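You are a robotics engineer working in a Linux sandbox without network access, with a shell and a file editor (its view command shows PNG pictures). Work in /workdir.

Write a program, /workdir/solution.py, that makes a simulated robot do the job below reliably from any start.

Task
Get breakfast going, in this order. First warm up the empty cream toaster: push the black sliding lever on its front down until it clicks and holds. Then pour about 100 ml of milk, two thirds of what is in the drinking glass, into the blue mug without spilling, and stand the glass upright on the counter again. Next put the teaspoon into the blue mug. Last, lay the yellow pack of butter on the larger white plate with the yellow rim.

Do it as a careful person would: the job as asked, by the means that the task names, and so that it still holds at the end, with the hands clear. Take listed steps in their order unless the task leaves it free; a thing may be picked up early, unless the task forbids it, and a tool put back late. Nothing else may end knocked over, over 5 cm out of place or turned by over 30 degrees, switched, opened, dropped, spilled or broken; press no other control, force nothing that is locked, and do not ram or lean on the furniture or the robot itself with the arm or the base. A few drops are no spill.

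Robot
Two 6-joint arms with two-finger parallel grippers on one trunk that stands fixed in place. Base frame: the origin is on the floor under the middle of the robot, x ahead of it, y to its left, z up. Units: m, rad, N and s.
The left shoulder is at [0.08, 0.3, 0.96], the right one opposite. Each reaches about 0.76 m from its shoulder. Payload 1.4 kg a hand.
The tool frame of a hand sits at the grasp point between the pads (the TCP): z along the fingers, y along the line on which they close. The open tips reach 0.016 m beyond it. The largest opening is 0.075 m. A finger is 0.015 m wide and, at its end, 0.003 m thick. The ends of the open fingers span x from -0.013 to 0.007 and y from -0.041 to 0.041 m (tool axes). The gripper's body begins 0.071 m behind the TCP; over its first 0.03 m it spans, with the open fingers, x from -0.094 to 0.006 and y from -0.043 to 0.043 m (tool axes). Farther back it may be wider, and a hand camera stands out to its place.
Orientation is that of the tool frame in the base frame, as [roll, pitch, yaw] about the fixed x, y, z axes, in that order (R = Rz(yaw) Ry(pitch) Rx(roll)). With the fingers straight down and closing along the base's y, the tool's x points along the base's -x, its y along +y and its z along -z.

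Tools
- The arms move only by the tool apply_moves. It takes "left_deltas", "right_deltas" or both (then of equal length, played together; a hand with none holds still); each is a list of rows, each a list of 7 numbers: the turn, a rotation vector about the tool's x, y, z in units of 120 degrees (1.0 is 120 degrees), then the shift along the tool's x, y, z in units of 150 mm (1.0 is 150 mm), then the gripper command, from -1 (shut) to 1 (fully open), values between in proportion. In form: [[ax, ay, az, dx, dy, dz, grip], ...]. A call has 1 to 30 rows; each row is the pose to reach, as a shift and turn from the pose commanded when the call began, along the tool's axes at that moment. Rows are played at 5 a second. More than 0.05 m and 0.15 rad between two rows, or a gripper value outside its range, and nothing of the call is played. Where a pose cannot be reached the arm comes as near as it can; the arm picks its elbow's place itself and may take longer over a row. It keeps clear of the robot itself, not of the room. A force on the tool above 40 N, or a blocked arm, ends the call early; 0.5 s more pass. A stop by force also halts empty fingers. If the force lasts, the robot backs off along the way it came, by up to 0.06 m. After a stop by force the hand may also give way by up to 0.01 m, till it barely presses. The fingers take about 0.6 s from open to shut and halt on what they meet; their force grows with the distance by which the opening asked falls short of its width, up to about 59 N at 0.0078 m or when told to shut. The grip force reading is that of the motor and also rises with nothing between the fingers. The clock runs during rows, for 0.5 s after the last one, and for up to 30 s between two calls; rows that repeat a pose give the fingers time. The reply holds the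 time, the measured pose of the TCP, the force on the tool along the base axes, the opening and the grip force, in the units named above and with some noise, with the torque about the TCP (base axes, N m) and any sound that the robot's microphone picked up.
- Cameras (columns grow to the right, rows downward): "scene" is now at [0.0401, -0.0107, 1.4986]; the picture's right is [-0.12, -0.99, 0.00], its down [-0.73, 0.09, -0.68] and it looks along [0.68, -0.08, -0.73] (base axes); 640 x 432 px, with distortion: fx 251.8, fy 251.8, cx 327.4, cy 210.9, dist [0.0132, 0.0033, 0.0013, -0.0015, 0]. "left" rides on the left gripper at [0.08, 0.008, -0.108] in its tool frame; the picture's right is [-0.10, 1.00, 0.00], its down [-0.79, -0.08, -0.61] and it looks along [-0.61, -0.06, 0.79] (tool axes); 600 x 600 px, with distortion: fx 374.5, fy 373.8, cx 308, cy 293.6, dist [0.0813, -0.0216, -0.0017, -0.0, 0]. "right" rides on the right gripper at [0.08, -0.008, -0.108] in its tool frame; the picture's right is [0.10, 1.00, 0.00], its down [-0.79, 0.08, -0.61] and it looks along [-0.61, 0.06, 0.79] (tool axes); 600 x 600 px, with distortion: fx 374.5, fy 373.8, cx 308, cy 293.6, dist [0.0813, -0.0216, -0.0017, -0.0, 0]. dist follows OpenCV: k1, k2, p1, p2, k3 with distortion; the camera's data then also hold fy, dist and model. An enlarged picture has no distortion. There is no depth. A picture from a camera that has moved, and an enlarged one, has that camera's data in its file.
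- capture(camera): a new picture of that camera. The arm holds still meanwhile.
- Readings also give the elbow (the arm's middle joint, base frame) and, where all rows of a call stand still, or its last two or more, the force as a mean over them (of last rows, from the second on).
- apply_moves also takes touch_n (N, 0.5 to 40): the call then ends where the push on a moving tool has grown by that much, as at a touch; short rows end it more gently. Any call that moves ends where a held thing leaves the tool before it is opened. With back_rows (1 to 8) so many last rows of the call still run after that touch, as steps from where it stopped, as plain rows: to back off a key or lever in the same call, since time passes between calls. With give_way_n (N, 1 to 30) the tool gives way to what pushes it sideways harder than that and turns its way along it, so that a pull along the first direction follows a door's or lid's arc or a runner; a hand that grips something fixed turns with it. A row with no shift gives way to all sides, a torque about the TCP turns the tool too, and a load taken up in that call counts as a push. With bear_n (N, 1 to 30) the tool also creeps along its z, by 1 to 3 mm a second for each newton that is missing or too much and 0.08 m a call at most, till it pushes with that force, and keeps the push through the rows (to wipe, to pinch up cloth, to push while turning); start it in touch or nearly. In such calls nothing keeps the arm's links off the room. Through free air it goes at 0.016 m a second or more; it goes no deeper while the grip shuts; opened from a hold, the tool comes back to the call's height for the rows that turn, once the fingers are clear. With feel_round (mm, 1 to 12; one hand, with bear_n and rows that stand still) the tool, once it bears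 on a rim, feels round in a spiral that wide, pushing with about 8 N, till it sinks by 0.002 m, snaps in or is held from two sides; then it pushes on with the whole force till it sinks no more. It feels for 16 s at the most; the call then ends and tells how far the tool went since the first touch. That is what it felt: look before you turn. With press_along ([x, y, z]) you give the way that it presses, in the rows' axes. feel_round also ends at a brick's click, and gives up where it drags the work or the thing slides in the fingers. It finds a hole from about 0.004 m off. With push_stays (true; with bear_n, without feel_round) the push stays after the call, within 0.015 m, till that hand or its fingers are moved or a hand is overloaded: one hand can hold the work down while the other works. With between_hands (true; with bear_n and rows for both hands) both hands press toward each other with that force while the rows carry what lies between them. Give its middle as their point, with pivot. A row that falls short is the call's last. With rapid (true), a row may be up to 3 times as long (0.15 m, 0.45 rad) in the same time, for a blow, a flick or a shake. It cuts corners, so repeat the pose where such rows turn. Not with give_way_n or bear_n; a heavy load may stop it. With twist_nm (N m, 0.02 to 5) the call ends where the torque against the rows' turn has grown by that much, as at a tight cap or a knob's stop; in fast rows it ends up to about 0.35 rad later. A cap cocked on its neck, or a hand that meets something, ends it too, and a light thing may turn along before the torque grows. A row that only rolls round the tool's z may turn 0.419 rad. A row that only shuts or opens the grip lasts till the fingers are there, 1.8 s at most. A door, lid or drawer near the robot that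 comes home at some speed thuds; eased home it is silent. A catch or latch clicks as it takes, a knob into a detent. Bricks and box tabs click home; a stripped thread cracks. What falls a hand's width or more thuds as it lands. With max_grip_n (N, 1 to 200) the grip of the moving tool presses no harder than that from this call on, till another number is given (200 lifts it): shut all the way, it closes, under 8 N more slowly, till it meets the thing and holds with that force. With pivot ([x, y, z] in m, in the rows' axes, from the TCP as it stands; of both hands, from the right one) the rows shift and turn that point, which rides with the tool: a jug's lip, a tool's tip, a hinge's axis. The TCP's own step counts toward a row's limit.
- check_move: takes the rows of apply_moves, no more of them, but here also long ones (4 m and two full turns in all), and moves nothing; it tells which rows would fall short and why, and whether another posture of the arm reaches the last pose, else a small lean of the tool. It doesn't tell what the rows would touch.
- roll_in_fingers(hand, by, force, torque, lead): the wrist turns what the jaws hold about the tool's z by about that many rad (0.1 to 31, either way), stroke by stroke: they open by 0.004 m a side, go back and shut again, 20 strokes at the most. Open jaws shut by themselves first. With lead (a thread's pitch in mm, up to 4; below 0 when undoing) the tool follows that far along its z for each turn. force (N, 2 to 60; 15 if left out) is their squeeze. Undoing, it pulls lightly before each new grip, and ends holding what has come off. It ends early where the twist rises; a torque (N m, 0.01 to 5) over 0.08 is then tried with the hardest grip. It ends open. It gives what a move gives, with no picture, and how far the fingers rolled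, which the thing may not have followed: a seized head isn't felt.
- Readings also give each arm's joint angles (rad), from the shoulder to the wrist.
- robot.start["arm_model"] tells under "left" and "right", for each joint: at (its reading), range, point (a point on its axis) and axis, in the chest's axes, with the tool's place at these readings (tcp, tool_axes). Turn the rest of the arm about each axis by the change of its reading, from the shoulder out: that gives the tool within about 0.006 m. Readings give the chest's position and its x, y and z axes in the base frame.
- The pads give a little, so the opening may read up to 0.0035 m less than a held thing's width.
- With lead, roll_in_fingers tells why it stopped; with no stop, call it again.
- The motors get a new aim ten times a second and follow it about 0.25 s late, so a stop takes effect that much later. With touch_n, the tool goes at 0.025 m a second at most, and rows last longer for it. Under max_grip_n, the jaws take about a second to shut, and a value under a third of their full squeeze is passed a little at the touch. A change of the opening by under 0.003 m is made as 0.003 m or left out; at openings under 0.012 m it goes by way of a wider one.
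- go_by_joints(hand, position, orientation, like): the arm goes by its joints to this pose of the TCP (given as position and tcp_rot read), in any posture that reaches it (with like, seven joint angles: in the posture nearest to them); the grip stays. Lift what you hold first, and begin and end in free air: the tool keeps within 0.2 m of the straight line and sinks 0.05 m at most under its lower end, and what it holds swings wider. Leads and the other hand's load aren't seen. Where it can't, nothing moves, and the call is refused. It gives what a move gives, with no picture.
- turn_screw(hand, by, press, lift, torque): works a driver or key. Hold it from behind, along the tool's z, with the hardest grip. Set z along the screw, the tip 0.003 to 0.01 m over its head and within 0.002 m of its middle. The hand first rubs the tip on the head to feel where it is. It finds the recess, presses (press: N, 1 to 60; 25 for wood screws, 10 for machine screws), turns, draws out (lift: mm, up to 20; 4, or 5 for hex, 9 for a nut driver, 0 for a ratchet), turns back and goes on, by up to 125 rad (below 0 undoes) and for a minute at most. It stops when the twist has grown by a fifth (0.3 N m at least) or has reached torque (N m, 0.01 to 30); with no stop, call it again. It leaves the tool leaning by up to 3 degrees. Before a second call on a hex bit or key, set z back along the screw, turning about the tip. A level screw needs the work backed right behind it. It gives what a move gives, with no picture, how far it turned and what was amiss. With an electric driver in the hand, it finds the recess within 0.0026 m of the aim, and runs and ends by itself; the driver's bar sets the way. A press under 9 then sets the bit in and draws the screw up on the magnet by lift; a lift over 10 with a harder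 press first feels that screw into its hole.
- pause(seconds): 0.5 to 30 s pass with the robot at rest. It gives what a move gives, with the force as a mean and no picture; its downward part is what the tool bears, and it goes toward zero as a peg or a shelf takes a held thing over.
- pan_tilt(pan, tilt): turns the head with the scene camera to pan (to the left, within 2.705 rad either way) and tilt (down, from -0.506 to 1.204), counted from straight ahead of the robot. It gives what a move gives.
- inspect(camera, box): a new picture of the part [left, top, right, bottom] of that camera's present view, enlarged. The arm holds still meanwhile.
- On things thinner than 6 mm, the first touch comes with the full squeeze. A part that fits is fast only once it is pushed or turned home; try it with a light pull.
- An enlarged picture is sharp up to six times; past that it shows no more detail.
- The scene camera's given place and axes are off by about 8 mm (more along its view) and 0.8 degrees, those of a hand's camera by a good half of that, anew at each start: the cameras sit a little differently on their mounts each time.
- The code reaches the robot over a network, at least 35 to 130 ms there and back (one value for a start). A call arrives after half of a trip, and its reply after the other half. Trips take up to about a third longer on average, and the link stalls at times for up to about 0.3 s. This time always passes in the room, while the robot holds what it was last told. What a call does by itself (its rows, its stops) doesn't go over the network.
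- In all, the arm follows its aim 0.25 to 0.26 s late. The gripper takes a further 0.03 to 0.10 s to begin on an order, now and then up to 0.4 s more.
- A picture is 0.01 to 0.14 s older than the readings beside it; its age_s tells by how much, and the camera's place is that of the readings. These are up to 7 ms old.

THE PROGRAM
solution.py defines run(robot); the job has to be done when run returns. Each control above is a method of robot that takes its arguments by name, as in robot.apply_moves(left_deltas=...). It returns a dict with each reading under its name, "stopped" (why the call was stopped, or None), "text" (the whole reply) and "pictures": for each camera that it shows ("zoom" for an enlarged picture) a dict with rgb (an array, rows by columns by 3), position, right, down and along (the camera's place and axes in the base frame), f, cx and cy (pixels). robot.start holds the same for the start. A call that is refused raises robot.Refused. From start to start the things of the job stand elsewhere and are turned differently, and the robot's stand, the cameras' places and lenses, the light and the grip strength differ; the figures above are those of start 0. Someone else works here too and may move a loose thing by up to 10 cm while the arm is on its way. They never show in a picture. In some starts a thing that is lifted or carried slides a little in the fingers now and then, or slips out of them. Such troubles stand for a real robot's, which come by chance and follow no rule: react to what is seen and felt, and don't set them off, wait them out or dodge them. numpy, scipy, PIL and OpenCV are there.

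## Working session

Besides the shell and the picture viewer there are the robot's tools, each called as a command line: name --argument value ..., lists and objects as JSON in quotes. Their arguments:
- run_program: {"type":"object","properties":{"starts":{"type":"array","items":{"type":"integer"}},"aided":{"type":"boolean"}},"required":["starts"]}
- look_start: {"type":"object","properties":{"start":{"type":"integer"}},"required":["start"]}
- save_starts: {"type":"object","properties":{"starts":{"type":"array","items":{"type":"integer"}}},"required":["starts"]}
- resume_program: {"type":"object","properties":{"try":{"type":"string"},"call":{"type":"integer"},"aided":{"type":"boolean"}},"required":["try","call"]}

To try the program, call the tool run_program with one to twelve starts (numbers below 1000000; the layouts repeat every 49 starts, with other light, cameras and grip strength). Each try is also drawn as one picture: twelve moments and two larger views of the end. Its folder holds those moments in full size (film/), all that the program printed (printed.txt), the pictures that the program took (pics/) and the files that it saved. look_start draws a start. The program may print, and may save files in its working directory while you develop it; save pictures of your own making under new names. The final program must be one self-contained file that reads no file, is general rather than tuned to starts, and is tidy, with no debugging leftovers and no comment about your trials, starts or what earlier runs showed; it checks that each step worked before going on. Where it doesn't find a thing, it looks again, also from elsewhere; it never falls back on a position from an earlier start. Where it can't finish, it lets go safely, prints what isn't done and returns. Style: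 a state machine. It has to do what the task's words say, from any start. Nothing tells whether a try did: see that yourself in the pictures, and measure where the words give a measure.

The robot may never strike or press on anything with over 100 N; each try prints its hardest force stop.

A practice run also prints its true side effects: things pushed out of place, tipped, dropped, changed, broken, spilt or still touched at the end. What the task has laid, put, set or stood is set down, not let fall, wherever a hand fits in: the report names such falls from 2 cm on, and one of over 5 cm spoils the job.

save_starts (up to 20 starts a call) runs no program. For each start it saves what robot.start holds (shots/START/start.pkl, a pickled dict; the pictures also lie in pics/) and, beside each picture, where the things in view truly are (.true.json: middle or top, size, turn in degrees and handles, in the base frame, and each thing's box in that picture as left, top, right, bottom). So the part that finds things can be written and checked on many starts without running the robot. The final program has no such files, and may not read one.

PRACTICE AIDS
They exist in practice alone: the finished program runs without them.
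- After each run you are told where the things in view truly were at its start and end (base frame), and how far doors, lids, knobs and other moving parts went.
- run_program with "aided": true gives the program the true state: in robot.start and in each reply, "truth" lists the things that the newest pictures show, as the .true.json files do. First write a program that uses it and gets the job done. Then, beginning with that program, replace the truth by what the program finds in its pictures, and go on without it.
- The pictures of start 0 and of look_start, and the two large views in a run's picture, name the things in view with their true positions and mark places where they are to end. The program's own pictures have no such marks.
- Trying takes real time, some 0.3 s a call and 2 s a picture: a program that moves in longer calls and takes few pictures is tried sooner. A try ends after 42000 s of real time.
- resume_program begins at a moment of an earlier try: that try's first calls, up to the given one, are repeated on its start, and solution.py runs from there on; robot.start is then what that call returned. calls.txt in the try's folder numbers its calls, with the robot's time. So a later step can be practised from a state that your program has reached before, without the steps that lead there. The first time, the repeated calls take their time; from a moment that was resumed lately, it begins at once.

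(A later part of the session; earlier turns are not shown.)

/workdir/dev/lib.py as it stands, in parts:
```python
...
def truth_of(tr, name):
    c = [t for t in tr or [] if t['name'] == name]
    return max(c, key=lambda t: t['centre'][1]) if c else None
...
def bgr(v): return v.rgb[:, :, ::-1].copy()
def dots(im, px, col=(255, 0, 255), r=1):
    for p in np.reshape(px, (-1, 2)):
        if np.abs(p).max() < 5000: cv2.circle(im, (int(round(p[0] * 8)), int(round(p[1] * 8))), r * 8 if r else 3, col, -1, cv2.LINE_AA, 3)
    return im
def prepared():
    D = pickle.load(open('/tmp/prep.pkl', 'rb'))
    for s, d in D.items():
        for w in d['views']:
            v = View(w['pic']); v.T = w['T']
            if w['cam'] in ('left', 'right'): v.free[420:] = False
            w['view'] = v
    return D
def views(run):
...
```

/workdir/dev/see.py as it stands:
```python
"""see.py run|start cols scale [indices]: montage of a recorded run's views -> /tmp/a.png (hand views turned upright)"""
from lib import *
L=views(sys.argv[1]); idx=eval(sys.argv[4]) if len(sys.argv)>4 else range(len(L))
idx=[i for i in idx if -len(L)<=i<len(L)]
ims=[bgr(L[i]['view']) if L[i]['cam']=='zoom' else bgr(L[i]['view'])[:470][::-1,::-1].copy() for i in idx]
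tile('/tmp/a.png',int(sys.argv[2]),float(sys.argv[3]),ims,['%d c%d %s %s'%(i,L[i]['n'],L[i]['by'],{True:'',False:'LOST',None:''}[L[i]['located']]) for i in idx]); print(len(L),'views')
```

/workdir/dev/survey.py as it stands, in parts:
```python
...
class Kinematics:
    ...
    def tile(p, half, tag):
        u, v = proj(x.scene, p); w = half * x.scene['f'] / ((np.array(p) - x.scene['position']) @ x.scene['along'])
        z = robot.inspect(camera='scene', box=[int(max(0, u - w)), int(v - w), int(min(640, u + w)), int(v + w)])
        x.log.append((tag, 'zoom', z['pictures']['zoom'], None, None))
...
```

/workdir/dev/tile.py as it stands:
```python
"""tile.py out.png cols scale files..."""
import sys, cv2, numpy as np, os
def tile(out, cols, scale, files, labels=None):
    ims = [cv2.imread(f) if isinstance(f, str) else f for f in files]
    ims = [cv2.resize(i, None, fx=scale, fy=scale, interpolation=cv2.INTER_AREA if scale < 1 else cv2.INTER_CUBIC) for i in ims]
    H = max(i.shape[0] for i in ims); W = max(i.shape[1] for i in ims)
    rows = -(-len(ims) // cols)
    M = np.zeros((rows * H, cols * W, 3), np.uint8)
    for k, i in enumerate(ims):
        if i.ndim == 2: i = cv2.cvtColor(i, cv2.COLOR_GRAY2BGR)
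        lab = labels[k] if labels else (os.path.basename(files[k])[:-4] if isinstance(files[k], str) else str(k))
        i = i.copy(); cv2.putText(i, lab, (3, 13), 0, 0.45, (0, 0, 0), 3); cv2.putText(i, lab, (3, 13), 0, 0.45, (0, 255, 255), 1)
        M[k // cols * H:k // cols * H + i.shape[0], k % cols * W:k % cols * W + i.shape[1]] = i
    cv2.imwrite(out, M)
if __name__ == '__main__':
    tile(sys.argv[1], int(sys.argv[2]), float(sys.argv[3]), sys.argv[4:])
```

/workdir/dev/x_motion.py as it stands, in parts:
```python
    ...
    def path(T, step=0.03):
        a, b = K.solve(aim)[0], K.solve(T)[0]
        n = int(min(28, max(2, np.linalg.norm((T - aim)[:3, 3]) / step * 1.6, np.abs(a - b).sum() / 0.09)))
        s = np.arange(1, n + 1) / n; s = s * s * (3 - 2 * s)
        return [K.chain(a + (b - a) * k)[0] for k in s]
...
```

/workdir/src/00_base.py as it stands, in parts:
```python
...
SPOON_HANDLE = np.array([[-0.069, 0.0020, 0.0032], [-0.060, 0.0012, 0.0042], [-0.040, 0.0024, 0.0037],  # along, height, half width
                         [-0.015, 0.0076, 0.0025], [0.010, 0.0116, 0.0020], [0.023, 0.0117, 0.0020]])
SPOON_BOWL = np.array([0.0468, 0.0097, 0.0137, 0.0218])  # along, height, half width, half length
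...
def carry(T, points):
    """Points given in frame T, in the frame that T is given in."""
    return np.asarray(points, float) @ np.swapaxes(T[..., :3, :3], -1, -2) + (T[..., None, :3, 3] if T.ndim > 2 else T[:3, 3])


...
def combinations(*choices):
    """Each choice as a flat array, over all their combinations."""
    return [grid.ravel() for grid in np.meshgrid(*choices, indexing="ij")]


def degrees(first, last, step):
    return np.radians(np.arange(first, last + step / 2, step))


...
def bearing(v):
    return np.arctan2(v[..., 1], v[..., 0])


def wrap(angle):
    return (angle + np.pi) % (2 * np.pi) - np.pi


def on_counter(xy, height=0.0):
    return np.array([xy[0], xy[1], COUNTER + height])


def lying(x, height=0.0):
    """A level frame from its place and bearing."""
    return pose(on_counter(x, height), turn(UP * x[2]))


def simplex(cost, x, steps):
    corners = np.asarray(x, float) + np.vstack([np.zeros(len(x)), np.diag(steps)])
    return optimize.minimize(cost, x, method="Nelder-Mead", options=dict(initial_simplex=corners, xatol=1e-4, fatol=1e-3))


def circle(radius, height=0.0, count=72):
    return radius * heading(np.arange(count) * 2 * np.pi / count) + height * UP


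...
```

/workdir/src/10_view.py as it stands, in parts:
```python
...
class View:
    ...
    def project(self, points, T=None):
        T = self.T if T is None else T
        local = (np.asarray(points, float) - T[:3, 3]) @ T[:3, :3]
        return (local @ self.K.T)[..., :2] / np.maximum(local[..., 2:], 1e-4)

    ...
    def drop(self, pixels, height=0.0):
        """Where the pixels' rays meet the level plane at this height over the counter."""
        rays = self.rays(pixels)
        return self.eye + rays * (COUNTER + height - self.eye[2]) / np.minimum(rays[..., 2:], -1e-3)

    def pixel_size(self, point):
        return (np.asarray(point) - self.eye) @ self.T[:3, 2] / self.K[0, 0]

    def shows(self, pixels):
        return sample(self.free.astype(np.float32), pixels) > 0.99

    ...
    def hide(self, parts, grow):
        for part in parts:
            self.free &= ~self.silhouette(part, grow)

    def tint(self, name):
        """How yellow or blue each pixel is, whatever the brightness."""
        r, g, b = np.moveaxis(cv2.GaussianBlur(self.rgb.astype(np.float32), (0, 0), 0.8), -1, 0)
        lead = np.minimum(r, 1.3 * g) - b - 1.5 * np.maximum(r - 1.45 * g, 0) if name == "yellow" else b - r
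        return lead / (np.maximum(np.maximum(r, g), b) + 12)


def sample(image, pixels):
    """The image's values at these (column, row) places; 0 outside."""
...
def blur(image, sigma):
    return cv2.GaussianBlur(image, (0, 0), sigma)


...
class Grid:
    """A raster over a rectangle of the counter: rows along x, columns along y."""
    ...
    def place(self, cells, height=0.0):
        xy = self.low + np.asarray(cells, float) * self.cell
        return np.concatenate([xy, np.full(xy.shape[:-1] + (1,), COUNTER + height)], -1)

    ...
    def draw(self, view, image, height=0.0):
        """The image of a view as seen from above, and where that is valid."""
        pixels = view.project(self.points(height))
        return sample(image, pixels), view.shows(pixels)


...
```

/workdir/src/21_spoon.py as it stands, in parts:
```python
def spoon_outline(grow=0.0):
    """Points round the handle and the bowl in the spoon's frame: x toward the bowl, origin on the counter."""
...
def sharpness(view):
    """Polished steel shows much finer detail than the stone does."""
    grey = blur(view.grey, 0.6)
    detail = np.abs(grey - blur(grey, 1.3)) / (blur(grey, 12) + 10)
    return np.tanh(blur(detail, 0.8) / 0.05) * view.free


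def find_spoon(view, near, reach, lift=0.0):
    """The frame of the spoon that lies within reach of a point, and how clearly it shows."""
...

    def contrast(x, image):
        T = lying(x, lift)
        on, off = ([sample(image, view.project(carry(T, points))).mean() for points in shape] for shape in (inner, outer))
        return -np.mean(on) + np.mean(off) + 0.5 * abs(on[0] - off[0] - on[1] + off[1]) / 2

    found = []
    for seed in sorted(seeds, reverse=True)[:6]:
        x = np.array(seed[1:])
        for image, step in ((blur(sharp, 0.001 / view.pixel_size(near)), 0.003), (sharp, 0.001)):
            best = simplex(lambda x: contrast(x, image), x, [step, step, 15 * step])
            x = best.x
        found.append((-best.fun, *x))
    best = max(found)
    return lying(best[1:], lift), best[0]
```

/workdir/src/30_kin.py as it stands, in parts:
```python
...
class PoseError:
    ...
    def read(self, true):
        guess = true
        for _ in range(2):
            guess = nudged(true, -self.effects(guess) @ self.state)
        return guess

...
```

View /tmp/a.png

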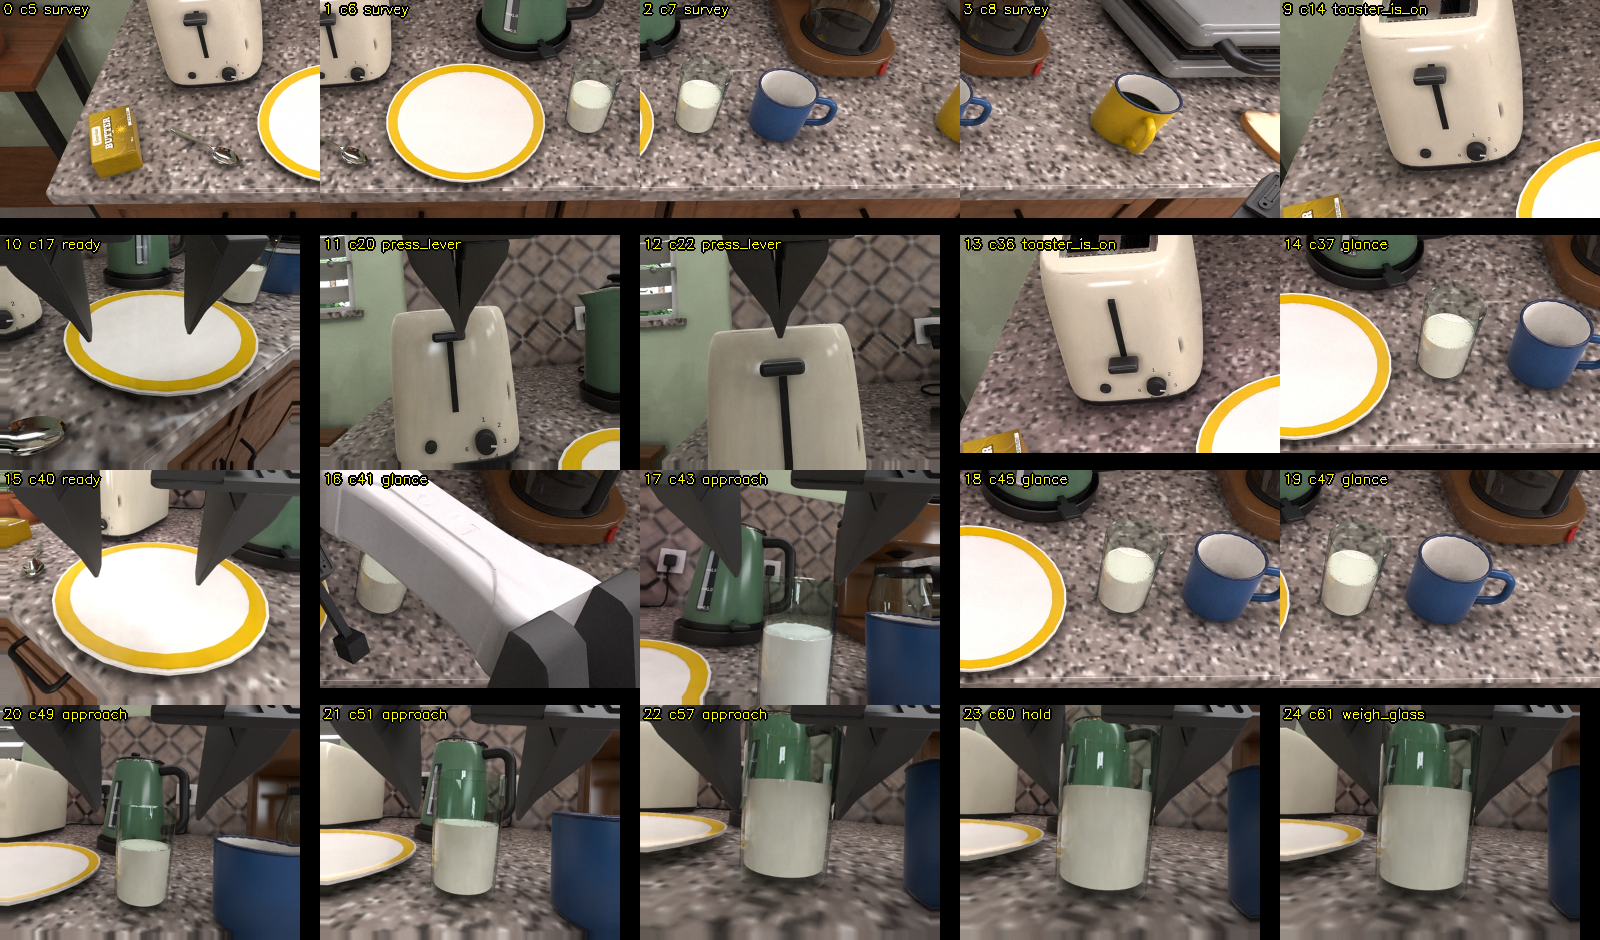

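```bash
cd /workdir && cat dev/prep.py && python3 - <<'E'
import sys; sys.path.insert(0,'dev')
from lib import *
L=views('0')
near=on_counter((0.535,0.2))
for i in (0,4,5,6,7,8):
    v=L[i]['view']; 
    for reach in (0.2,0.03):
        f,s=find_spoon(v,near,reach); print(i,reach,f[:2,3],np.degrees(bearing(f[:3,0])).round(),round(s,2),'px mm',round(1000*v.pixel_size(near),2))
D=prepared()
print({s:[(w['tag'],w['cam']) for w in d['views']] for s,d in list(D.items())[:1]}, list(D), list(list(D.values())[0]))
E
python3 dev/see.py 0 3 0.8 "[0,4,5,6,7,8]"
```

```text
"""Caches localised views of the survey runs."""
from lib import *
out={}
for run in ['006_start0','006_start1','006_start4']+['007_start%d'%s for s in (51,52,54,56,62,63,73,74)]:
    L=load(run)
    tiles=[View(l[2]) for l in L if l[0]=='tile']
    p=find_plate(tiles[1]); st=seat_head(tiles[1],p)
    for v in tiles: v.T=nudged(v.T,st)
    p2=find_plate(tiles[1]); tp=np.array(truth_of(L[2][3],'plate')['centre'])
    M=CounterMap(tiles); V=[]; fails=[]; errs=[]; d0=pickle.load(open('/workdir/shots/0/start.pkl','rb')); PE={k:PoseError(Kinematics(d0['arm_model'][k],np.array(d0['chest position']))) for k in ('left','right')}
    for tag,cam,c,tr,r in L:
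        if tag=='start': continue
        v=View(c); T0=v.T
        if cam in('left','right'):
            v.free[400:]=False
            H=read_pose(r,cam); mount=np.linalg.inv(H)@v.T; P=PE[cam].true(H); v.T=P@mount
            if not M.locate(v): fails.append((cam,tag)); continue
            H2=v.T@np.linalg.inv(mount); errs.append('%.1f/%.1f'%(1000*np.linalg.norm((H2-P)[:3,3]),np.degrees(np.linalg.norm(turn_vector(H2[:3,:3]@P[:3,:3].T))))); PE[cam].learn(H,H2)
        else: v.T=nudged(v.T,st)
        V.append(dict(tag=tag,cam=cam,pic=c,T=v.T,T0=T0,truth=tr or L[2][3],r=r))
    print(run[9:],fails,' '.join(errs))
    out[run[9:]]=dict(views=V,offset=(p2-tp)*[1,1,0],plate=p2)
pickle.dump(out,open('/tmp/prep.pkl','wb'))
0 0.2 [0.4429 0.0891] -97.0 0.38 px mm 0.77
0 0.03 [0.5294 0.1974] -122.0 0.34 px mm 0.77
4 0.2 [0.6574 0.2011] 109.0 0.26 px mm 0.38
4 0.03 [0.505 0.17 ] -5.0 -0.0 px mm 0.38
5 0.2 [0.4193 0.3588] -90.0 0.23 px mm 0.64
5 0.03 [0.5111 0.2203] 20.0 0.18 px mm 0.64
6 0.2 [0.4152 0.3529] -93.0 0.2 px mm 0.52
6 0.03 [0.5107 0.234 ] -172.0 0.13 px mm 0.52
7 0.2 [0.529  0.1971] -122.0 0.39 px mm 0.64
7 0.03 [0.529  0.1971] -122.0 0.39 px mm 0.64
8 0.2 [0.5289 0.1991] -123.0 0.5 px mm 0.47
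8 0.03 [0.5289 0.1991] -123.0 0.5 px mm 0.47
{'0': [('all', 'scene'), ('tile', 'zoom'), ('tile', 'zoom'), ('tile', 'zoom'), ('teaspoon', 'zoom'), ('drinking glass', 'zoom'), ('plate', 'left'), ('plate shut', 'left'), ('lever55', 'left'), ('lever38', 'left'), ('spoon70', 'left'), ('spoon60', 'left'), ('butter60', 'left'), ('butter50', 'left'), ('plate', 'right'), ('mug60', 'right'), ('glass60', 'right'), ('glass45', 'right'), ('glass30', 'right')]} ['0', '1', '4', '51', '52', '54', '56', '62', '63', '73', '74'] ['views', 'offset', 'plate']
40 views
```

View /tmp/a.png

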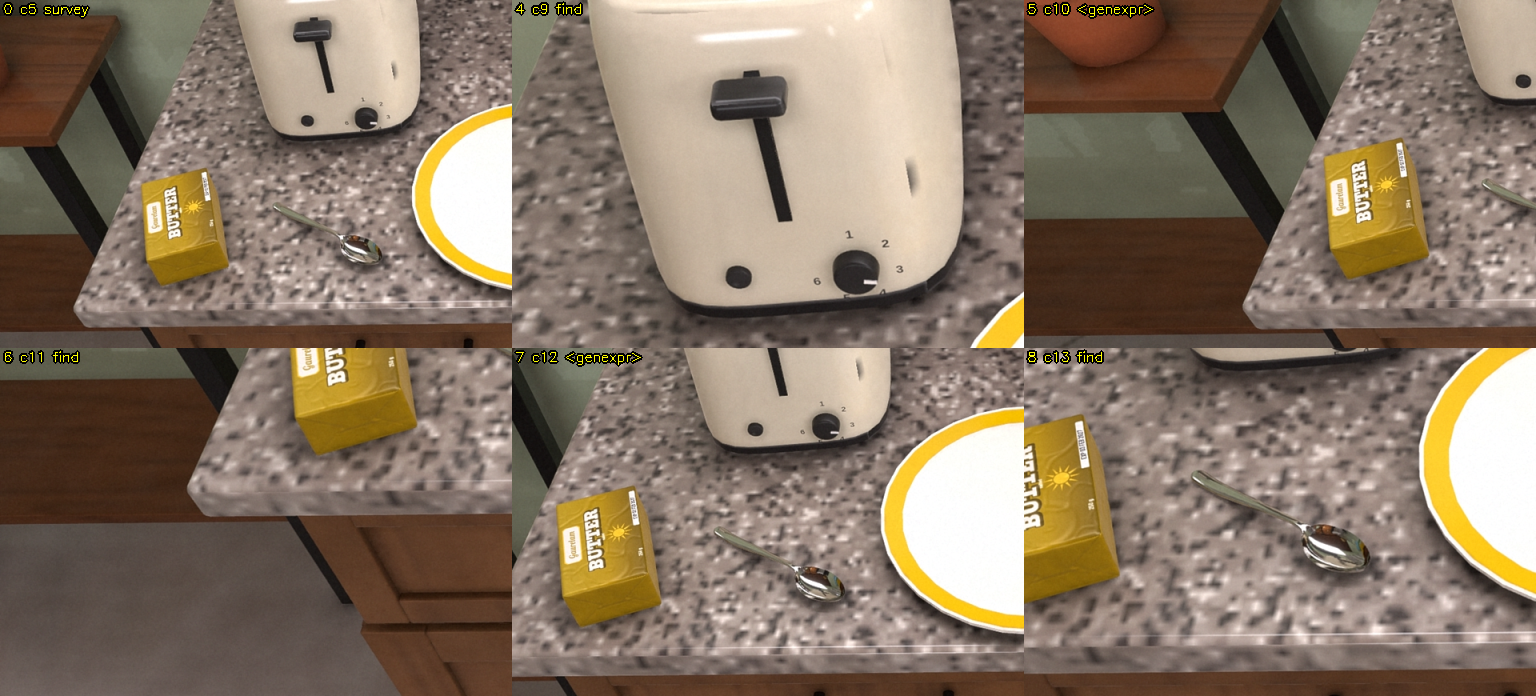

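```bash
cd /workdir && python3 - <<'E'
p='/workdir/src/21_spoon.py'; s=open(p).read()
old=s[s.index("    def contrast(x, image):"):]
new='''    def contrast(x, image):
        """How much the handle and the bowl stand out from what is round them."""
        on, off = (np.array([sample(image, view.project(carry(lying(x, lift), points))).mean() for points in shape]) for shape in (inner, outer))
        return on - off

    found = []
    for seed in sorted(seeds, reverse=True)[:8]:
        x = np.array(seed[1:])
        for image, step in ((blur(sharp, 0.001 / view.pixel_size(near)), 0.003), (sharp, 0.001)):
            x = simplex(lambda x: -np.sort(contrast(x, image)) @ (0.75, 0.25), x, [step, step, 15 * step]).x
        found.append((contrast(x, sharp).min(), *x))
    best = max(found)
    return lying(best[1:], lift), best[0]
'''
open(p,'w').write(s.replace(old,new))
E
cat > /tmp/t11.py <<'E'
import sys; sys.path.insert(0,'/workdir/dev')
from lib import *
D=prepared()
for s,d in D.items():
    o=[]
    for w in d['views']:
        if w['tag']=='teaspoon' or w['tag'].startswith('spoon') or (w['tag']=='tile' and not o):
            t=truth_of(w['truth'],'teaspoon')
            if t is None: continue
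            c=on_counter(np.array(t['centre'])[:2]+d['offset'][:2]); v=w['view']
            f,sc=find_spoon(v,c,0.12)
            err=np.linalg.norm((f[:3,3]-c)[:2])*1000; 
            v.hide([carry(lying([*c[:2],np.radians(t['yaw'])]),np.column_stack(combinations([-.075,.075],[-.02,.02],[0,.015])))],3)
            o.append('%s %.2f(%.0f)/%.2f'%(w['tag'][:4],sc,err,find_spoon(v,c,0.12)[1]))
    print(s,*o)
L=views('0'); near=on_counter((0.535,0.2))
for i in (0,4,5,6,7,8):
    f,s=find_spoon(L[i]['view'],near,0.2); print(i,f[:2,3],round(s,2))
E
python3 /tmp/t11.py
```

```text
0 tile 0.26(146)/0.32 teas 0.47(3)/0.31 spoo 0.42(4)/0.29 spoo 0.36(4)/0.25
1 tile 0.43(3)/0.22 teas 0.58(2)/0.25 spoo 0.56(3)/0.28 spoo 0.40(2)/0.26
4 tile 0.35(129)/0.35 teas 0.60(4)/0.24 spoo 0.34(2)/0.27 spoo 0.25(142)/0.25
51 tile 0.47(2)/0.29 teas 0.56(1)/0.28 spoo 0.53(2)/0.29 spoo 0.46(1)/0.26
52 tile 0.54(2)/0.33 teas 0.64(2)/0.21 spoo 0.51(3)/0.23 spoo 0.47(2)/0.25
54 tile 0.49(2)/0.27 teas 0.63(2)/0.23 spoo 0.55(1)/0.31 spoo 0.64(3)/0.30
56 tile 0.52(3)/0.29 teas 0.67(4)/0.32 spoo 0.34(3)/0.33 spoo 0.41(3)/0.33
62 tile 0.42(2)/0.27 teas 0.53(2)/0.26 spoo 0.42(3)/0.25 spoo 0.38(2)/0.25
63 tile 0.34(3)/0.21 teas 0.51(3)/0.21 spoo 0.47(4)/0.25 spoo 0.46(3)/0.30
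73 tile 0.47(2)/0.29 teas 0.53(1)/0.25 spoo 0.51(2)/0.34 spoo 0.56(2)/0.32
74 tile 0.50(2)/0.31 teas 0.66(1)/0.26 spoo 0.45(2)/0.28 spoo 0.44(2)/0.21
0 [0.4429 0.0891] 0.35
4 [0.6574 0.2011] 0.26
5 [0.5846 0.2267] 0.21
6 [0.4152 0.3529] 0.19
7 [0.529  0.1971] 0.37
8 [0.5289 0.1991] 0.46
```

```bash
cd /workdir && cat > /tmp/sp2.py <<'E'
def grain(view, size):
    """For each pixel, the way that the edges round it run, as the cosine and sine of twice their angle; 0 where they run all ways."""
    grey = np.log(view.grey + 20)
    x, y = (ndimage.gaussian_filter(grey, 0.7, order=order) for order in ((0, 1), (1, 0)))
    power = x * x + y * y + 0.012 ** 2
    return np.dstack([blur(part / power, size) * view.free for part in (y * y - x * x, -2 * x * y)])


def lined_up(view, edges, lines):
    """How well the picture's edges run along these short lines, each given by its two ends."""
    ends = view.project(lines)
    way = ends[..., 1, :] - ends[..., 0, :]
    twice = 2 * bearing(way)
    return (sample(edges, ends.mean(-2)) * np.stack([np.cos(twice), np.sin(twice)], -1)).sum(-1)


def spoon_lines(grow=0.0):
    along = np.linspace(SPOON_HANDLE[0, 0] + 0.003, SPOON_HANDLE[-1, 0], 31)
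    height, half = (np.interp(along, SPOON_HANDLE[:, 0], SPOON_HANDLE[:, k]) for k in (1, 2))
    sides = [np.column_stack([along, side * (half + grow), height]) for side in (1, -1)]
    bowl = circle(1, 0, 44)[np.arange(-20, 21)] * [SPOON_BOWL[3] + grow, SPOON_BOWL[2] + grow, 0] + [SPOON_BOWL[0], 0, SPOON_BOWL[1]]
    pairs = lambda line: np.stack([line[:-1], line[1:]], 1)
    return np.concatenate([pairs(side) for side in sides]), pairs(bowl)
E
cat > /tmp/t12.py <<'E'
import sys; sys.path.insert(0,'/workdir/dev')
from lib import *
exec(open('/tmp/sp2.py').read())
D=prepared(); ims=[]
def feats(v,T,edges,sharp):
    o=[]
    for a,b in zip(spoon_lines(),spoon_lines(0.006)):
        o.append(lined_up(v,edges,carry(T,a)).mean()); o.append(lined_up(v,edges,carry(T,b)).mean())
    for a,b in zip(spoon_outline(),spoon_outline(0.007)):
        o.append(sample(sharp,v.project(carry(T,a))).mean()-sample(sharp,v.project(carry(T,b))).mean())
    return np.array(o)
for s,d in D.items():
    n=0
    for w in d['views']:
        if w['tag']=='teaspoon' or w['tag'].startswith('spoon') or (w['tag']=='tile' and not n):
            n+=1
            t=truth_of(w['truth'],'teaspoon')
            if t is None: continue
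            c=on_counter(np.array(t['centre'])[:2]+d['offset'][:2]); v=w['view']
            f,sc=find_spoon(v,c,0.02)
            edges=grain(v,max(0.7,0.0005/v.pixel_size(c))); sharp=sharpness(v)
            print(s,w['tag'][:9].ljust(9),'%.2f'%(1000*v.pixel_size(c)),feats(v,f,edges,sharp).round(2))
            if s in('0','4','56','62') :
                im=bgr(v); dots(im,v.project(carry(f,np.concatenate(spoon_lines())[::2,0])),r=0); p=np.int32(v.project(c)).clip(200,None); ims.append(cv2.resize(im[p[1]-200:p[1]+200,p[0]-200:p[0]+200],(400,400)))
tile('/tmp/a.png',4,1.0,ims,[str(i) for i in range(len(ims))])
E
python3 /tmp/t12.py
```

```text
0 tile      0.88 [ 0.56 -0.02  0.23  0.03  0.26  0.35]
0 teaspoon  0.46 [ 0.63 -0.08  0.42  0.16  0.47  0.68]
0 spoon70   0.61 [0.51 0.15 0.44 0.2  0.42 0.56]
0 spoon60   0.51 [0.59 0.33 0.47 0.01 0.36 0.46]
1 tile      0.85 [ 0.62 -0.02  0.35  0.1   0.43  0.47]
1 teaspoon  0.45 [ 0.71 -0.04  0.47  0.14  0.59  0.65]
1 spoon70   0.59 [0.8  0.04 0.45 0.02 0.65 0.56]
1 spoon60   0.48 [0.75 0.22 0.47 0.13 0.61 0.4 ]
4 tile      0.87 [0.56 0.24 0.39 0.03 0.32 0.51]
4 teaspoon  0.46 [0.68 0.21 0.38 0.01 0.6  0.66]
4 spoon70   0.62 [0.51 0.11 0.32 0.16 0.34 0.55]
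4 spoon60   0.61 [ 0.06 -0.13  0.14  0.17  0.23  0.27]
51 tile      0.74 [0.61 0.21 0.25 0.24 0.47 0.47]
51 teaspoon  0.46 [0.71 0.21 0.45 0.16 0.56 0.57]
51 spoon far 0.63 [ 0.59 -0.09  0.32 -0.    0.53  0.55]
51 spoon nea 0.51 [0.63 0.03 0.23 0.04 0.46 0.46]
52 tile      0.73 [0.64 0.15 0.43 0.02 0.64 0.54]
52 teaspoon  0.45 [0.65 0.1  0.44 0.01 0.7  0.7 ]
52 spoon far 0.65 [0.76 0.15 0.48 0.15 0.66 0.51]
52 spoon nea 0.50 [ 0.76  0.21  0.37 -0.01  0.64  0.47]
54 tile      0.78 [ 0.62 -0.05  0.44  0.05  0.49  0.49]
54 teaspoon  0.47 [ 0.7  -0.01  0.36  0.13  0.63  0.67]
54 spoon far 0.65 [0.62 0.03 0.51 0.04 0.55 0.57]
54 spoon nea 0.49 [0.61 0.14 0.56 0.02 0.64 0.64]
56 tile      0.79 [0.63 0.02 0.42 0.24 0.52 0.55]
56 teaspoon  0.47 [ 0.69 -0.01  0.42  0.24  0.67  0.71]
56 spoon far 0.64 [ 0.74 -0.06  0.22  0.11  0.61  0.34]
56 spoon nea 0.51 [0.74 0.   0.24 0.12 0.69 0.41]
62 tile      0.75 [ 0.6  -0.03  0.33  0.1   0.58  0.49]
62 teaspoon  0.46 [ 0.62 -0.05  0.38  0.08  0.65  0.66]
62 spoon far 0.63 [ 0.75  0.12  0.48 -0.01  0.68  0.42]
62 spoon nea 0.48 [0.78 0.12 0.32 0.04 0.72 0.38]
63 tile      0.79 [ 0.66  0.18  0.51 -0.03  0.37  0.34]
63 teaspoon  0.46 [ 0.67  0.19  0.43 -0.01  0.51  0.55]
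63 spoon far 0.62 [ 0.53  0.08  0.32 -0.07  0.47  0.47]
63 spoon nea 0.50 [ 0.57  0.09  0.47 -0.1   0.52  0.46]
73 tile      0.77 [0.66 0.16 0.33 0.09 0.55 0.47]
73 teaspoon  0.46 [0.75 0.14 0.36 0.05 0.68 0.63]
73 spoon far 0.65 [0.61 0.23 0.51 0.   0.65 0.51]
73 spoon nea 0.51 [ 0.64  0.22  0.45 -0.01  0.57  0.56]
74 tile      0.71 [0.59 0.23 0.44 0.24 0.5  0.56]
74 teaspoon  0.45 [0.65 0.19 0.53 0.23 0.66 0.66]
74 spoon far 0.62 [0.61 0.02 0.3  0.   0.45 0.46]
74 spoon nea 0.51 [0.57 0.18 0.45 0.12 0.44 0.52]
```

View /tmp/a.png

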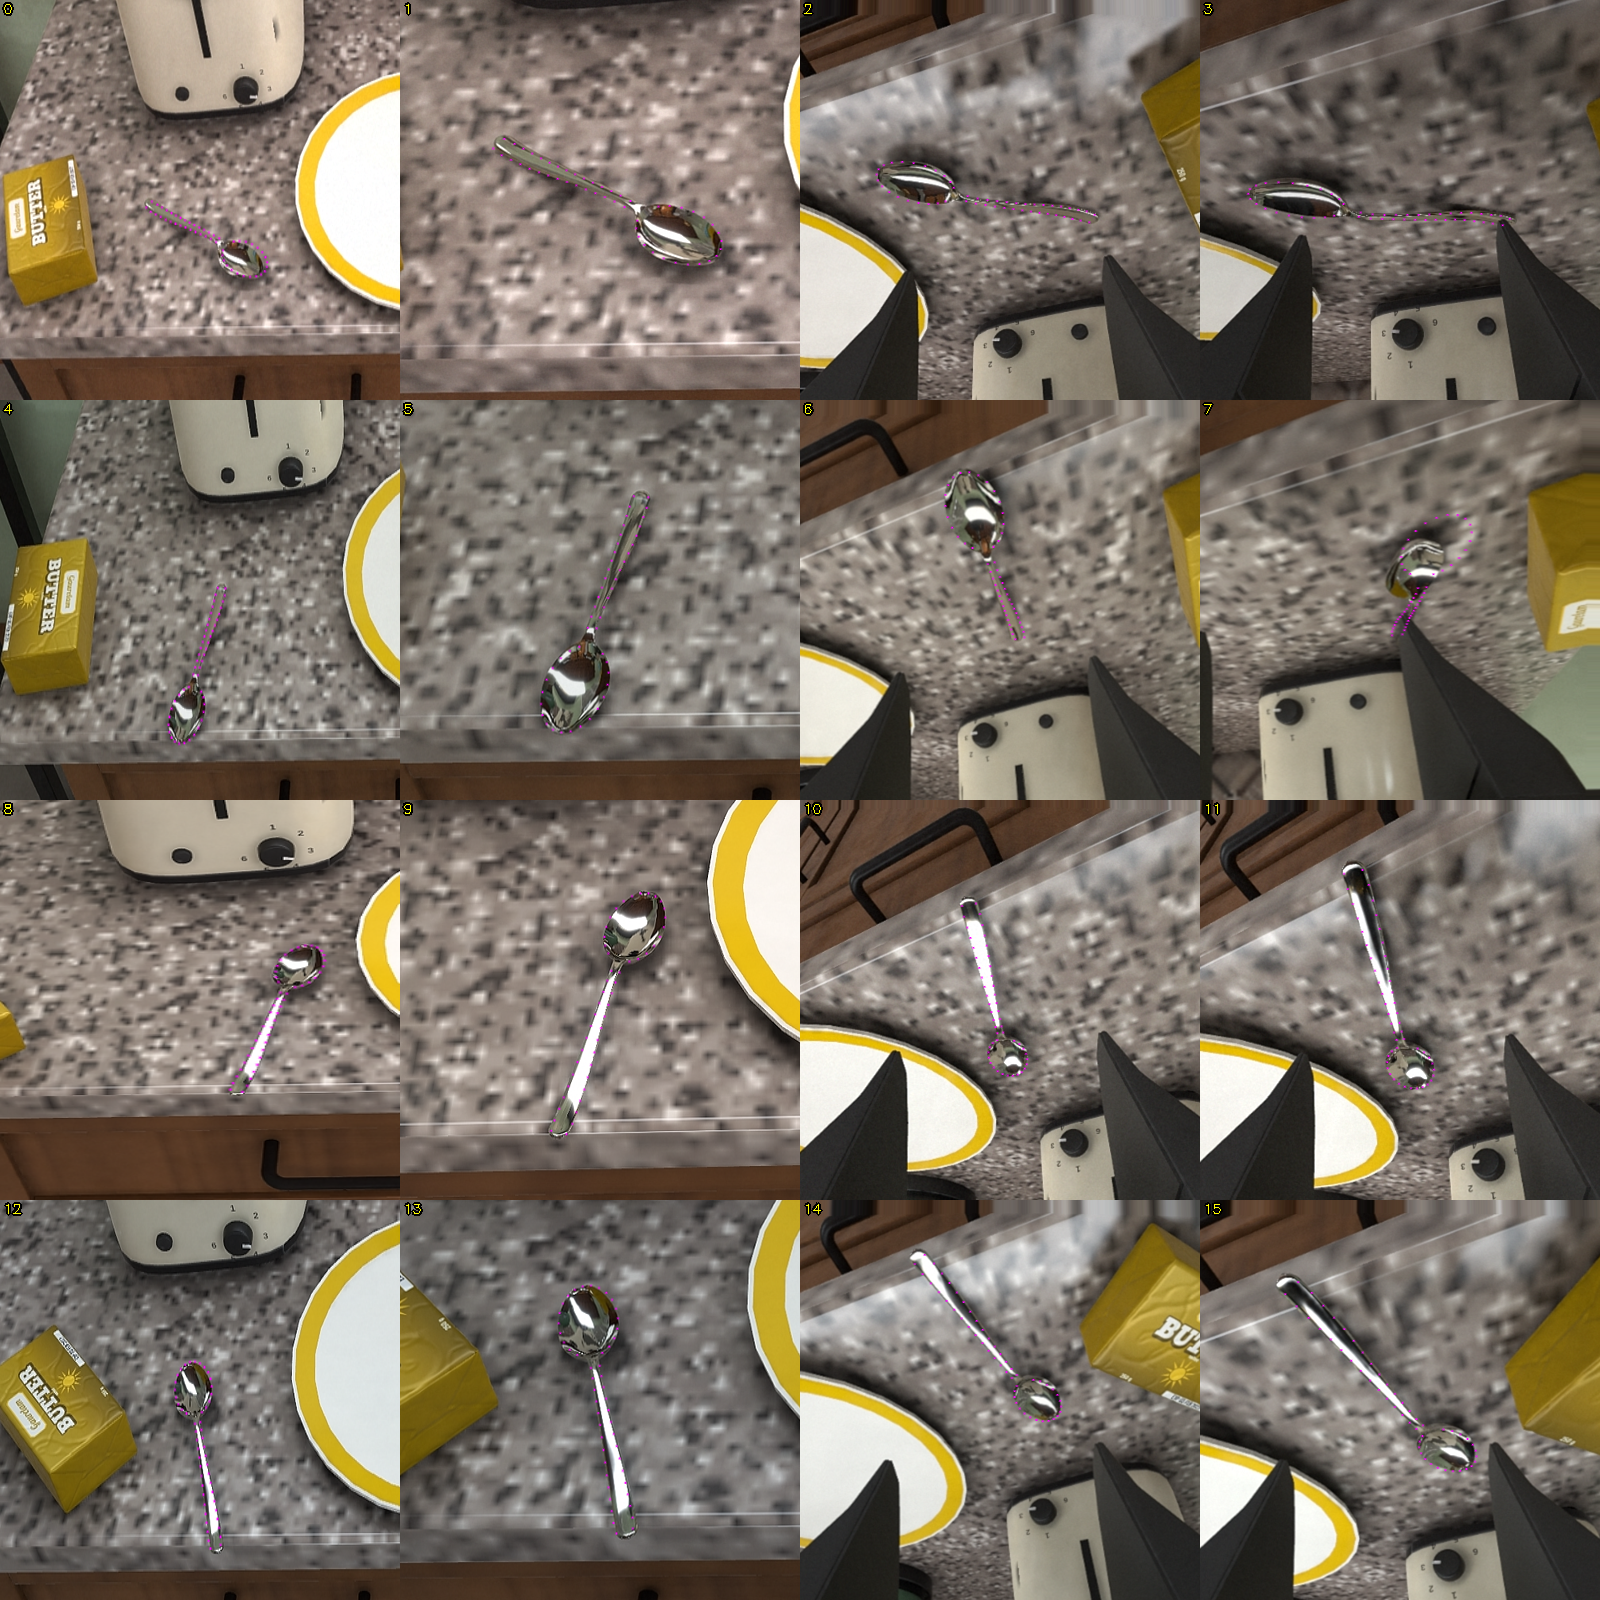

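```bash
cd /workdir && cat > src/21_spoon.py <<'E'

def spoon_outline(grow=0.0):
    """Short lines round the handle and round the bowl, in the spoon's frame: x toward the bowl, origin on the counter."""
    along = np.linspace(SPOON_HANDLE[0, 0], SPOON_HANDLE[-1, 0] - grow, 31)
    height, half = (np.interp(along, SPOON_HANDLE[:, 0], SPOON_HANDLE[:, k]) for k in (1, 2))
    left, right = (np.column_stack([along, side * (half + grow), height]) for side in (1, -1))
    bowl = circle(1, 0, 44)[np.arange(-20, 21)] * [SPOON_BOWL[3] + grow, SPOON_BOWL[2] + grow, 0] + [SPOON_BOWL[0], 0, SPOON_BOWL[1]]
    handle = np.concatenate([left[::-1], np.linspace(left[0], right[0], 5)[1:-1] - (grow, 0, 0), right])
    return [np.stack([line[:-1], line[1:]], 1) for line in (handle, bowl)]


def sharpness(view):
    """Polished steel shows much finer detail than the stone does."""
    grey = blur(view.grey, 0.6)
    detail = np.abs(grey - blur(grey, 1.3)) / (blur(grey, 12) + 10)
    printed = cv2.dilate((blur((view.tint("yellow") > 0.4).astype(np.float32), 4) > 0.45).astype(np.uint8), np.ones((9, 9)))
    return np.tanh(blur(detail, 0.8) / 0.05) * (printed == 0)


def steel(view):
    """For each pixel: its sharpness, the cosine and sine of twice the angle at which its edge runs, and whether it is free."""
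    x, y = (ndimage.gaussian_filter(np.log(view.grey + 20), 0.7, order=order) for order in ((0, 1), (1, 0)))
    power = x * x + y * y + 0.012 ** 2
    return np.float32(np.dstack([sharpness(view), (y * y - x * x) / power, -2 * x * y / power, np.ones_like(x)]) * view.free[..., None])


def spoon_match(view, cues, frame, outlines=(spoon_outline(), spoon_outline(0.007))):
    """How much the handle and the bowl stand out from what is round them."""
    def level(lines, share):
        ends = view.project(carry(frame, lines))
        sharp, cosine, sine, free = sample(cues, ends.mean(1)).T
        twice = 2 * bearing(ends[:, 1] - ends[:, 0])
        return (sharp + share * (cosine * np.cos(twice) + sine * np.sin(twice))).sum() / max(free.sum(), 0.6 * len(lines)) / 2

    return np.array([level(on, 1.0) - level(off, 0.5) for on, off in zip(*outlines)])


def fit_spoon(view, frame_at, seeds, steps):
    """The frame that shows a spoon best, of those near the seeds, and how clearly it does."""
    sizes = (max(0.0015 / view.pixel_size(frame_at(seeds[0])[:3, 3]), 1.5), 0.8)
    cues, found = [blur(steel(view), size) for size in sizes], []
    for x in seeds:
        for image, step in zip(cues, (3, 1)):
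            x = simplex(lambda x: -np.sort(spoon_match(view, image, frame_at(x))) @ (0.7, 0.3), x, step * np.array(steps)).x
        found.append((frame_at(x), spoon_match(view, cues[-1], frame_at(x)).min()))
    return max(found, key=lambda fit: fit[1])


def find_spoon(view, near, reach, lift=0.0):
    """The frame of the spoon that lies within reach of a point, and how clearly it shows."""
    grid, rim = Grid(np.array(near[:2]) - reach - 0.1, np.array(near[:2]) + reach + 0.1, 0.002), 50
    layer = grid.draw(view, blur(sharpness(view) * np.float32(view.free), 0.002 / view.pixel_size(near)), lift + 0.008)[0]
    size, (handle, bowl) = np.array(grid.shape) - 2 * rim, spoon_outline(-0.003)
    parts = np.array_split(handle[1:30:2, 0] * (1, 0, 1), 3) + np.array_split(bowl[::2, 0], 4)
    around, seeds = np.concatenate(spoon_outline(0.011))[::3, 0], []
    for yaw in degrees(0, 355, 5):
        def mean_at(points):
            seen = view.drop(view.project(carry(lying([*near[:2], yaw], lift), points)), lift + 0.008) - near
            return np.mean([layer[i:i + size[0], j:j + size[1]] for i, j in np.int32(np.round(seen[:, :2] / grid.cell).clip(-rim, rim)) + rim], 0)

        values = np.array([mean_at(part) for part in parts])
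        score = values.mean(0) + values.min(0) - 2 * mean_at(around)
        seeds.append((score.max(), *grid.place(np.array(np.unravel_index(score.argmax(), score.shape)) + rim)[:2], yaw))
    return fit_spoon(view, lambda x: lying(x, lift), [seed[1:] for seed in sorted(seeds, reverse=True)[:8]], (0.001, 0.001, 0.015))
E
cat > /tmp/t11.py <<'E'
import sys; sys.path.insert(0,'/workdir/dev')
from lib import *
D=prepared(); t0=time.time(); n=0
for s,d in D.items():
    o=[];F=[]
    for w in d['views']:
        v=w['view']
        if w['tag']=='teaspoon' or w['tag'].startswith('spoon') or (w['tag']=='tile' and not o):
            t=truth_of(w['truth'],'teaspoon')
            if t is None: continue
            c=on_counter(np.array(t['centre'])[:2]+d['offset'][:2])
            f,sc=find_spoon(v,c,0.12); n+=1
            err=np.linalg.norm((f[:3,3]-c)[:2])*1000; 
            v.hide([carry(lying([*c[:2],np.radians(t['yaw'])]),np.column_stack(combinations([-.075,.075],[-.02,.02],[0,.015])))],3)
            o.append('%s %.2f(%.0f,%.0f)/%.2f'%(w['tag'][:4],sc,err,np.degrees(wrap(bearing(f[:3,0])-np.radians(t['yaw']))),find_spoon(v,c,0.12)[1])); n+=1
        elif w['tag']=='drinking glass' or w['tag'].startswith('butter') or w['tag'].startswith('mug'):
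            F.append(find_spoon(v,v.drop([300,230]),0.12)[1]); n+=1
    print(s,*o,np.round(F,2))
print((time.time()-t0)/n)
L=views('0'); near=on_counter((0.535,0.2))
for i in (0,4,5,6,7,8):
    f,s=find_spoon(L[i]['view'],near,0.2); print(i,f[:2,3],round(s,2))
E
python3 /tmp/t11.py
```

```text
0 tile 0.37(2,1)/0.28 teas 0.53(2,1)/0.30 spoo 0.46(2,0)/0.23 spoo 0.42(3,3)/0.23 [0.32 0.39 0.23 0.3 ]
1 tile 0.43(2,0)/0.21 teas 0.52(2,-0)/0.29 spoo 0.49(3,-0)/0.33 spoo 0.44(3,-1)/0.22 [0.23 0.22 0.18 0.29]
4 tile 0.38(3,1)/0.30 teas 0.57(4,1)/0.26 spoo 0.44(3,0)/0.33 spoo 0.16(66,178)/0.16 [0.3  0.27 0.22 0.26]
51 tile 0.39(3,-1)/0.34 teas 0.48(1,-0)/0.25 spoo 0.48(2,1)/0.30 spoo 0.39(1,-1)/0.23 [0.29 0.22 0.21 0.27]
52 tile 0.49(2,-1)/0.35 teas 0.57(2,-0)/0.30 spoo 0.48(2,-1)/0.25 spoo 0.43(3,0)/0.19 [0.26 0.19 0.19 0.24]
54 tile 0.46(2,-1)/0.28 teas 0.58(2,-2)/0.30 spoo 0.53(2,-3)/0.28 spoo 0.54(3,-2)/0.27 [0.19 0.32 0.29 0.25]
56 tile 0.46(3,1)/0.16 teas 0.51(4,1)/0.33 spoo 0.30(4,1)/0.24 spoo 0.34(4,1)/0.30 [0.2  0.23 0.22 0.31]
62 tile 0.38(3,0)/0.27 teas 0.47(3,0)/0.27 spoo 0.44(3,0)/0.33 spoo 0.44(3,-0)/0.21 [0.38 0.42 0.26 0.27]
63 tile 0.42(2,0)/0.17 teas 0.50(2,0)/0.21 spoo 0.53(3,-0)/0.23 spoo 0.51(2,-0)/0.19 [0.34 0.29 0.22 0.26]
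73 tile 0.38(4,-3)/0.26 teas 0.47(2,-1)/0.35 spoo 0.53(3,-0)/0.26 spoo 0.52(3,-1)/0.21 [0.31 0.37 0.41 0.28]
74 tile 0.47(2,-1)/0.29 teas 0.59(3,-1)/0.15 spoo 0.45(2,-0)/0.20 spoo 0.47(1,-0)/0.20 [0.23 0.22 0.22 0.3 ]
0.44648763266476715
0 [0.5303 0.2004] 0.43
4 [0.6561 0.2177] 0.28
5 [0.4184 0.3606] 0.28
6 [0.3968 0.309 ] 0.17
7 [0.5298 0.2   ] 0.44
8 [0.5291 0.1993] 0.53
```

```bash
cd /workdir && cat > /tmp/t13.py <<'E'
import sys; sys.path.insert(0,'/workdir/dev')
from lib import *
D=prepared(); R=[]
for s,d in D.items():
    for w in d['views']:
        v=w['view']
        if w['tag']=='teaspoon' or w['tag']=='drinking glass' or w['tag'].startswith('butter') or w['tag'].startswith('mug'):
            t=truth_of(w['truth'],'teaspoon')
            if t is not None:
                c=on_counter(np.array(t['centre'])[:2]+d['offset'][:2])
                v.hide([carry(lying([*c[:2],np.radians(t['yaw'])]),np.column_stack(combinations([-.075,.075],[-.02,.02],[0,.015])))],3)
            f,sc=find_spoon(v,v.drop([300,230]),0.12)
            im=bgr(v); dots(im,v.project(carry(f,np.concatenate(spoon_outline())[::2,0])),r=1); R.append((sc,im[:435],'%s %s %.2f'%(s,w['tag'],sc)))
R.sort(key=lambda r:-r[0]); R=R[:12]
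tile('/tmp/a.png',4,0.6,[r[1] for r in R],[r[2] for r in R])
E
python3 /tmp/t13.py
```

```text
(no output)
```

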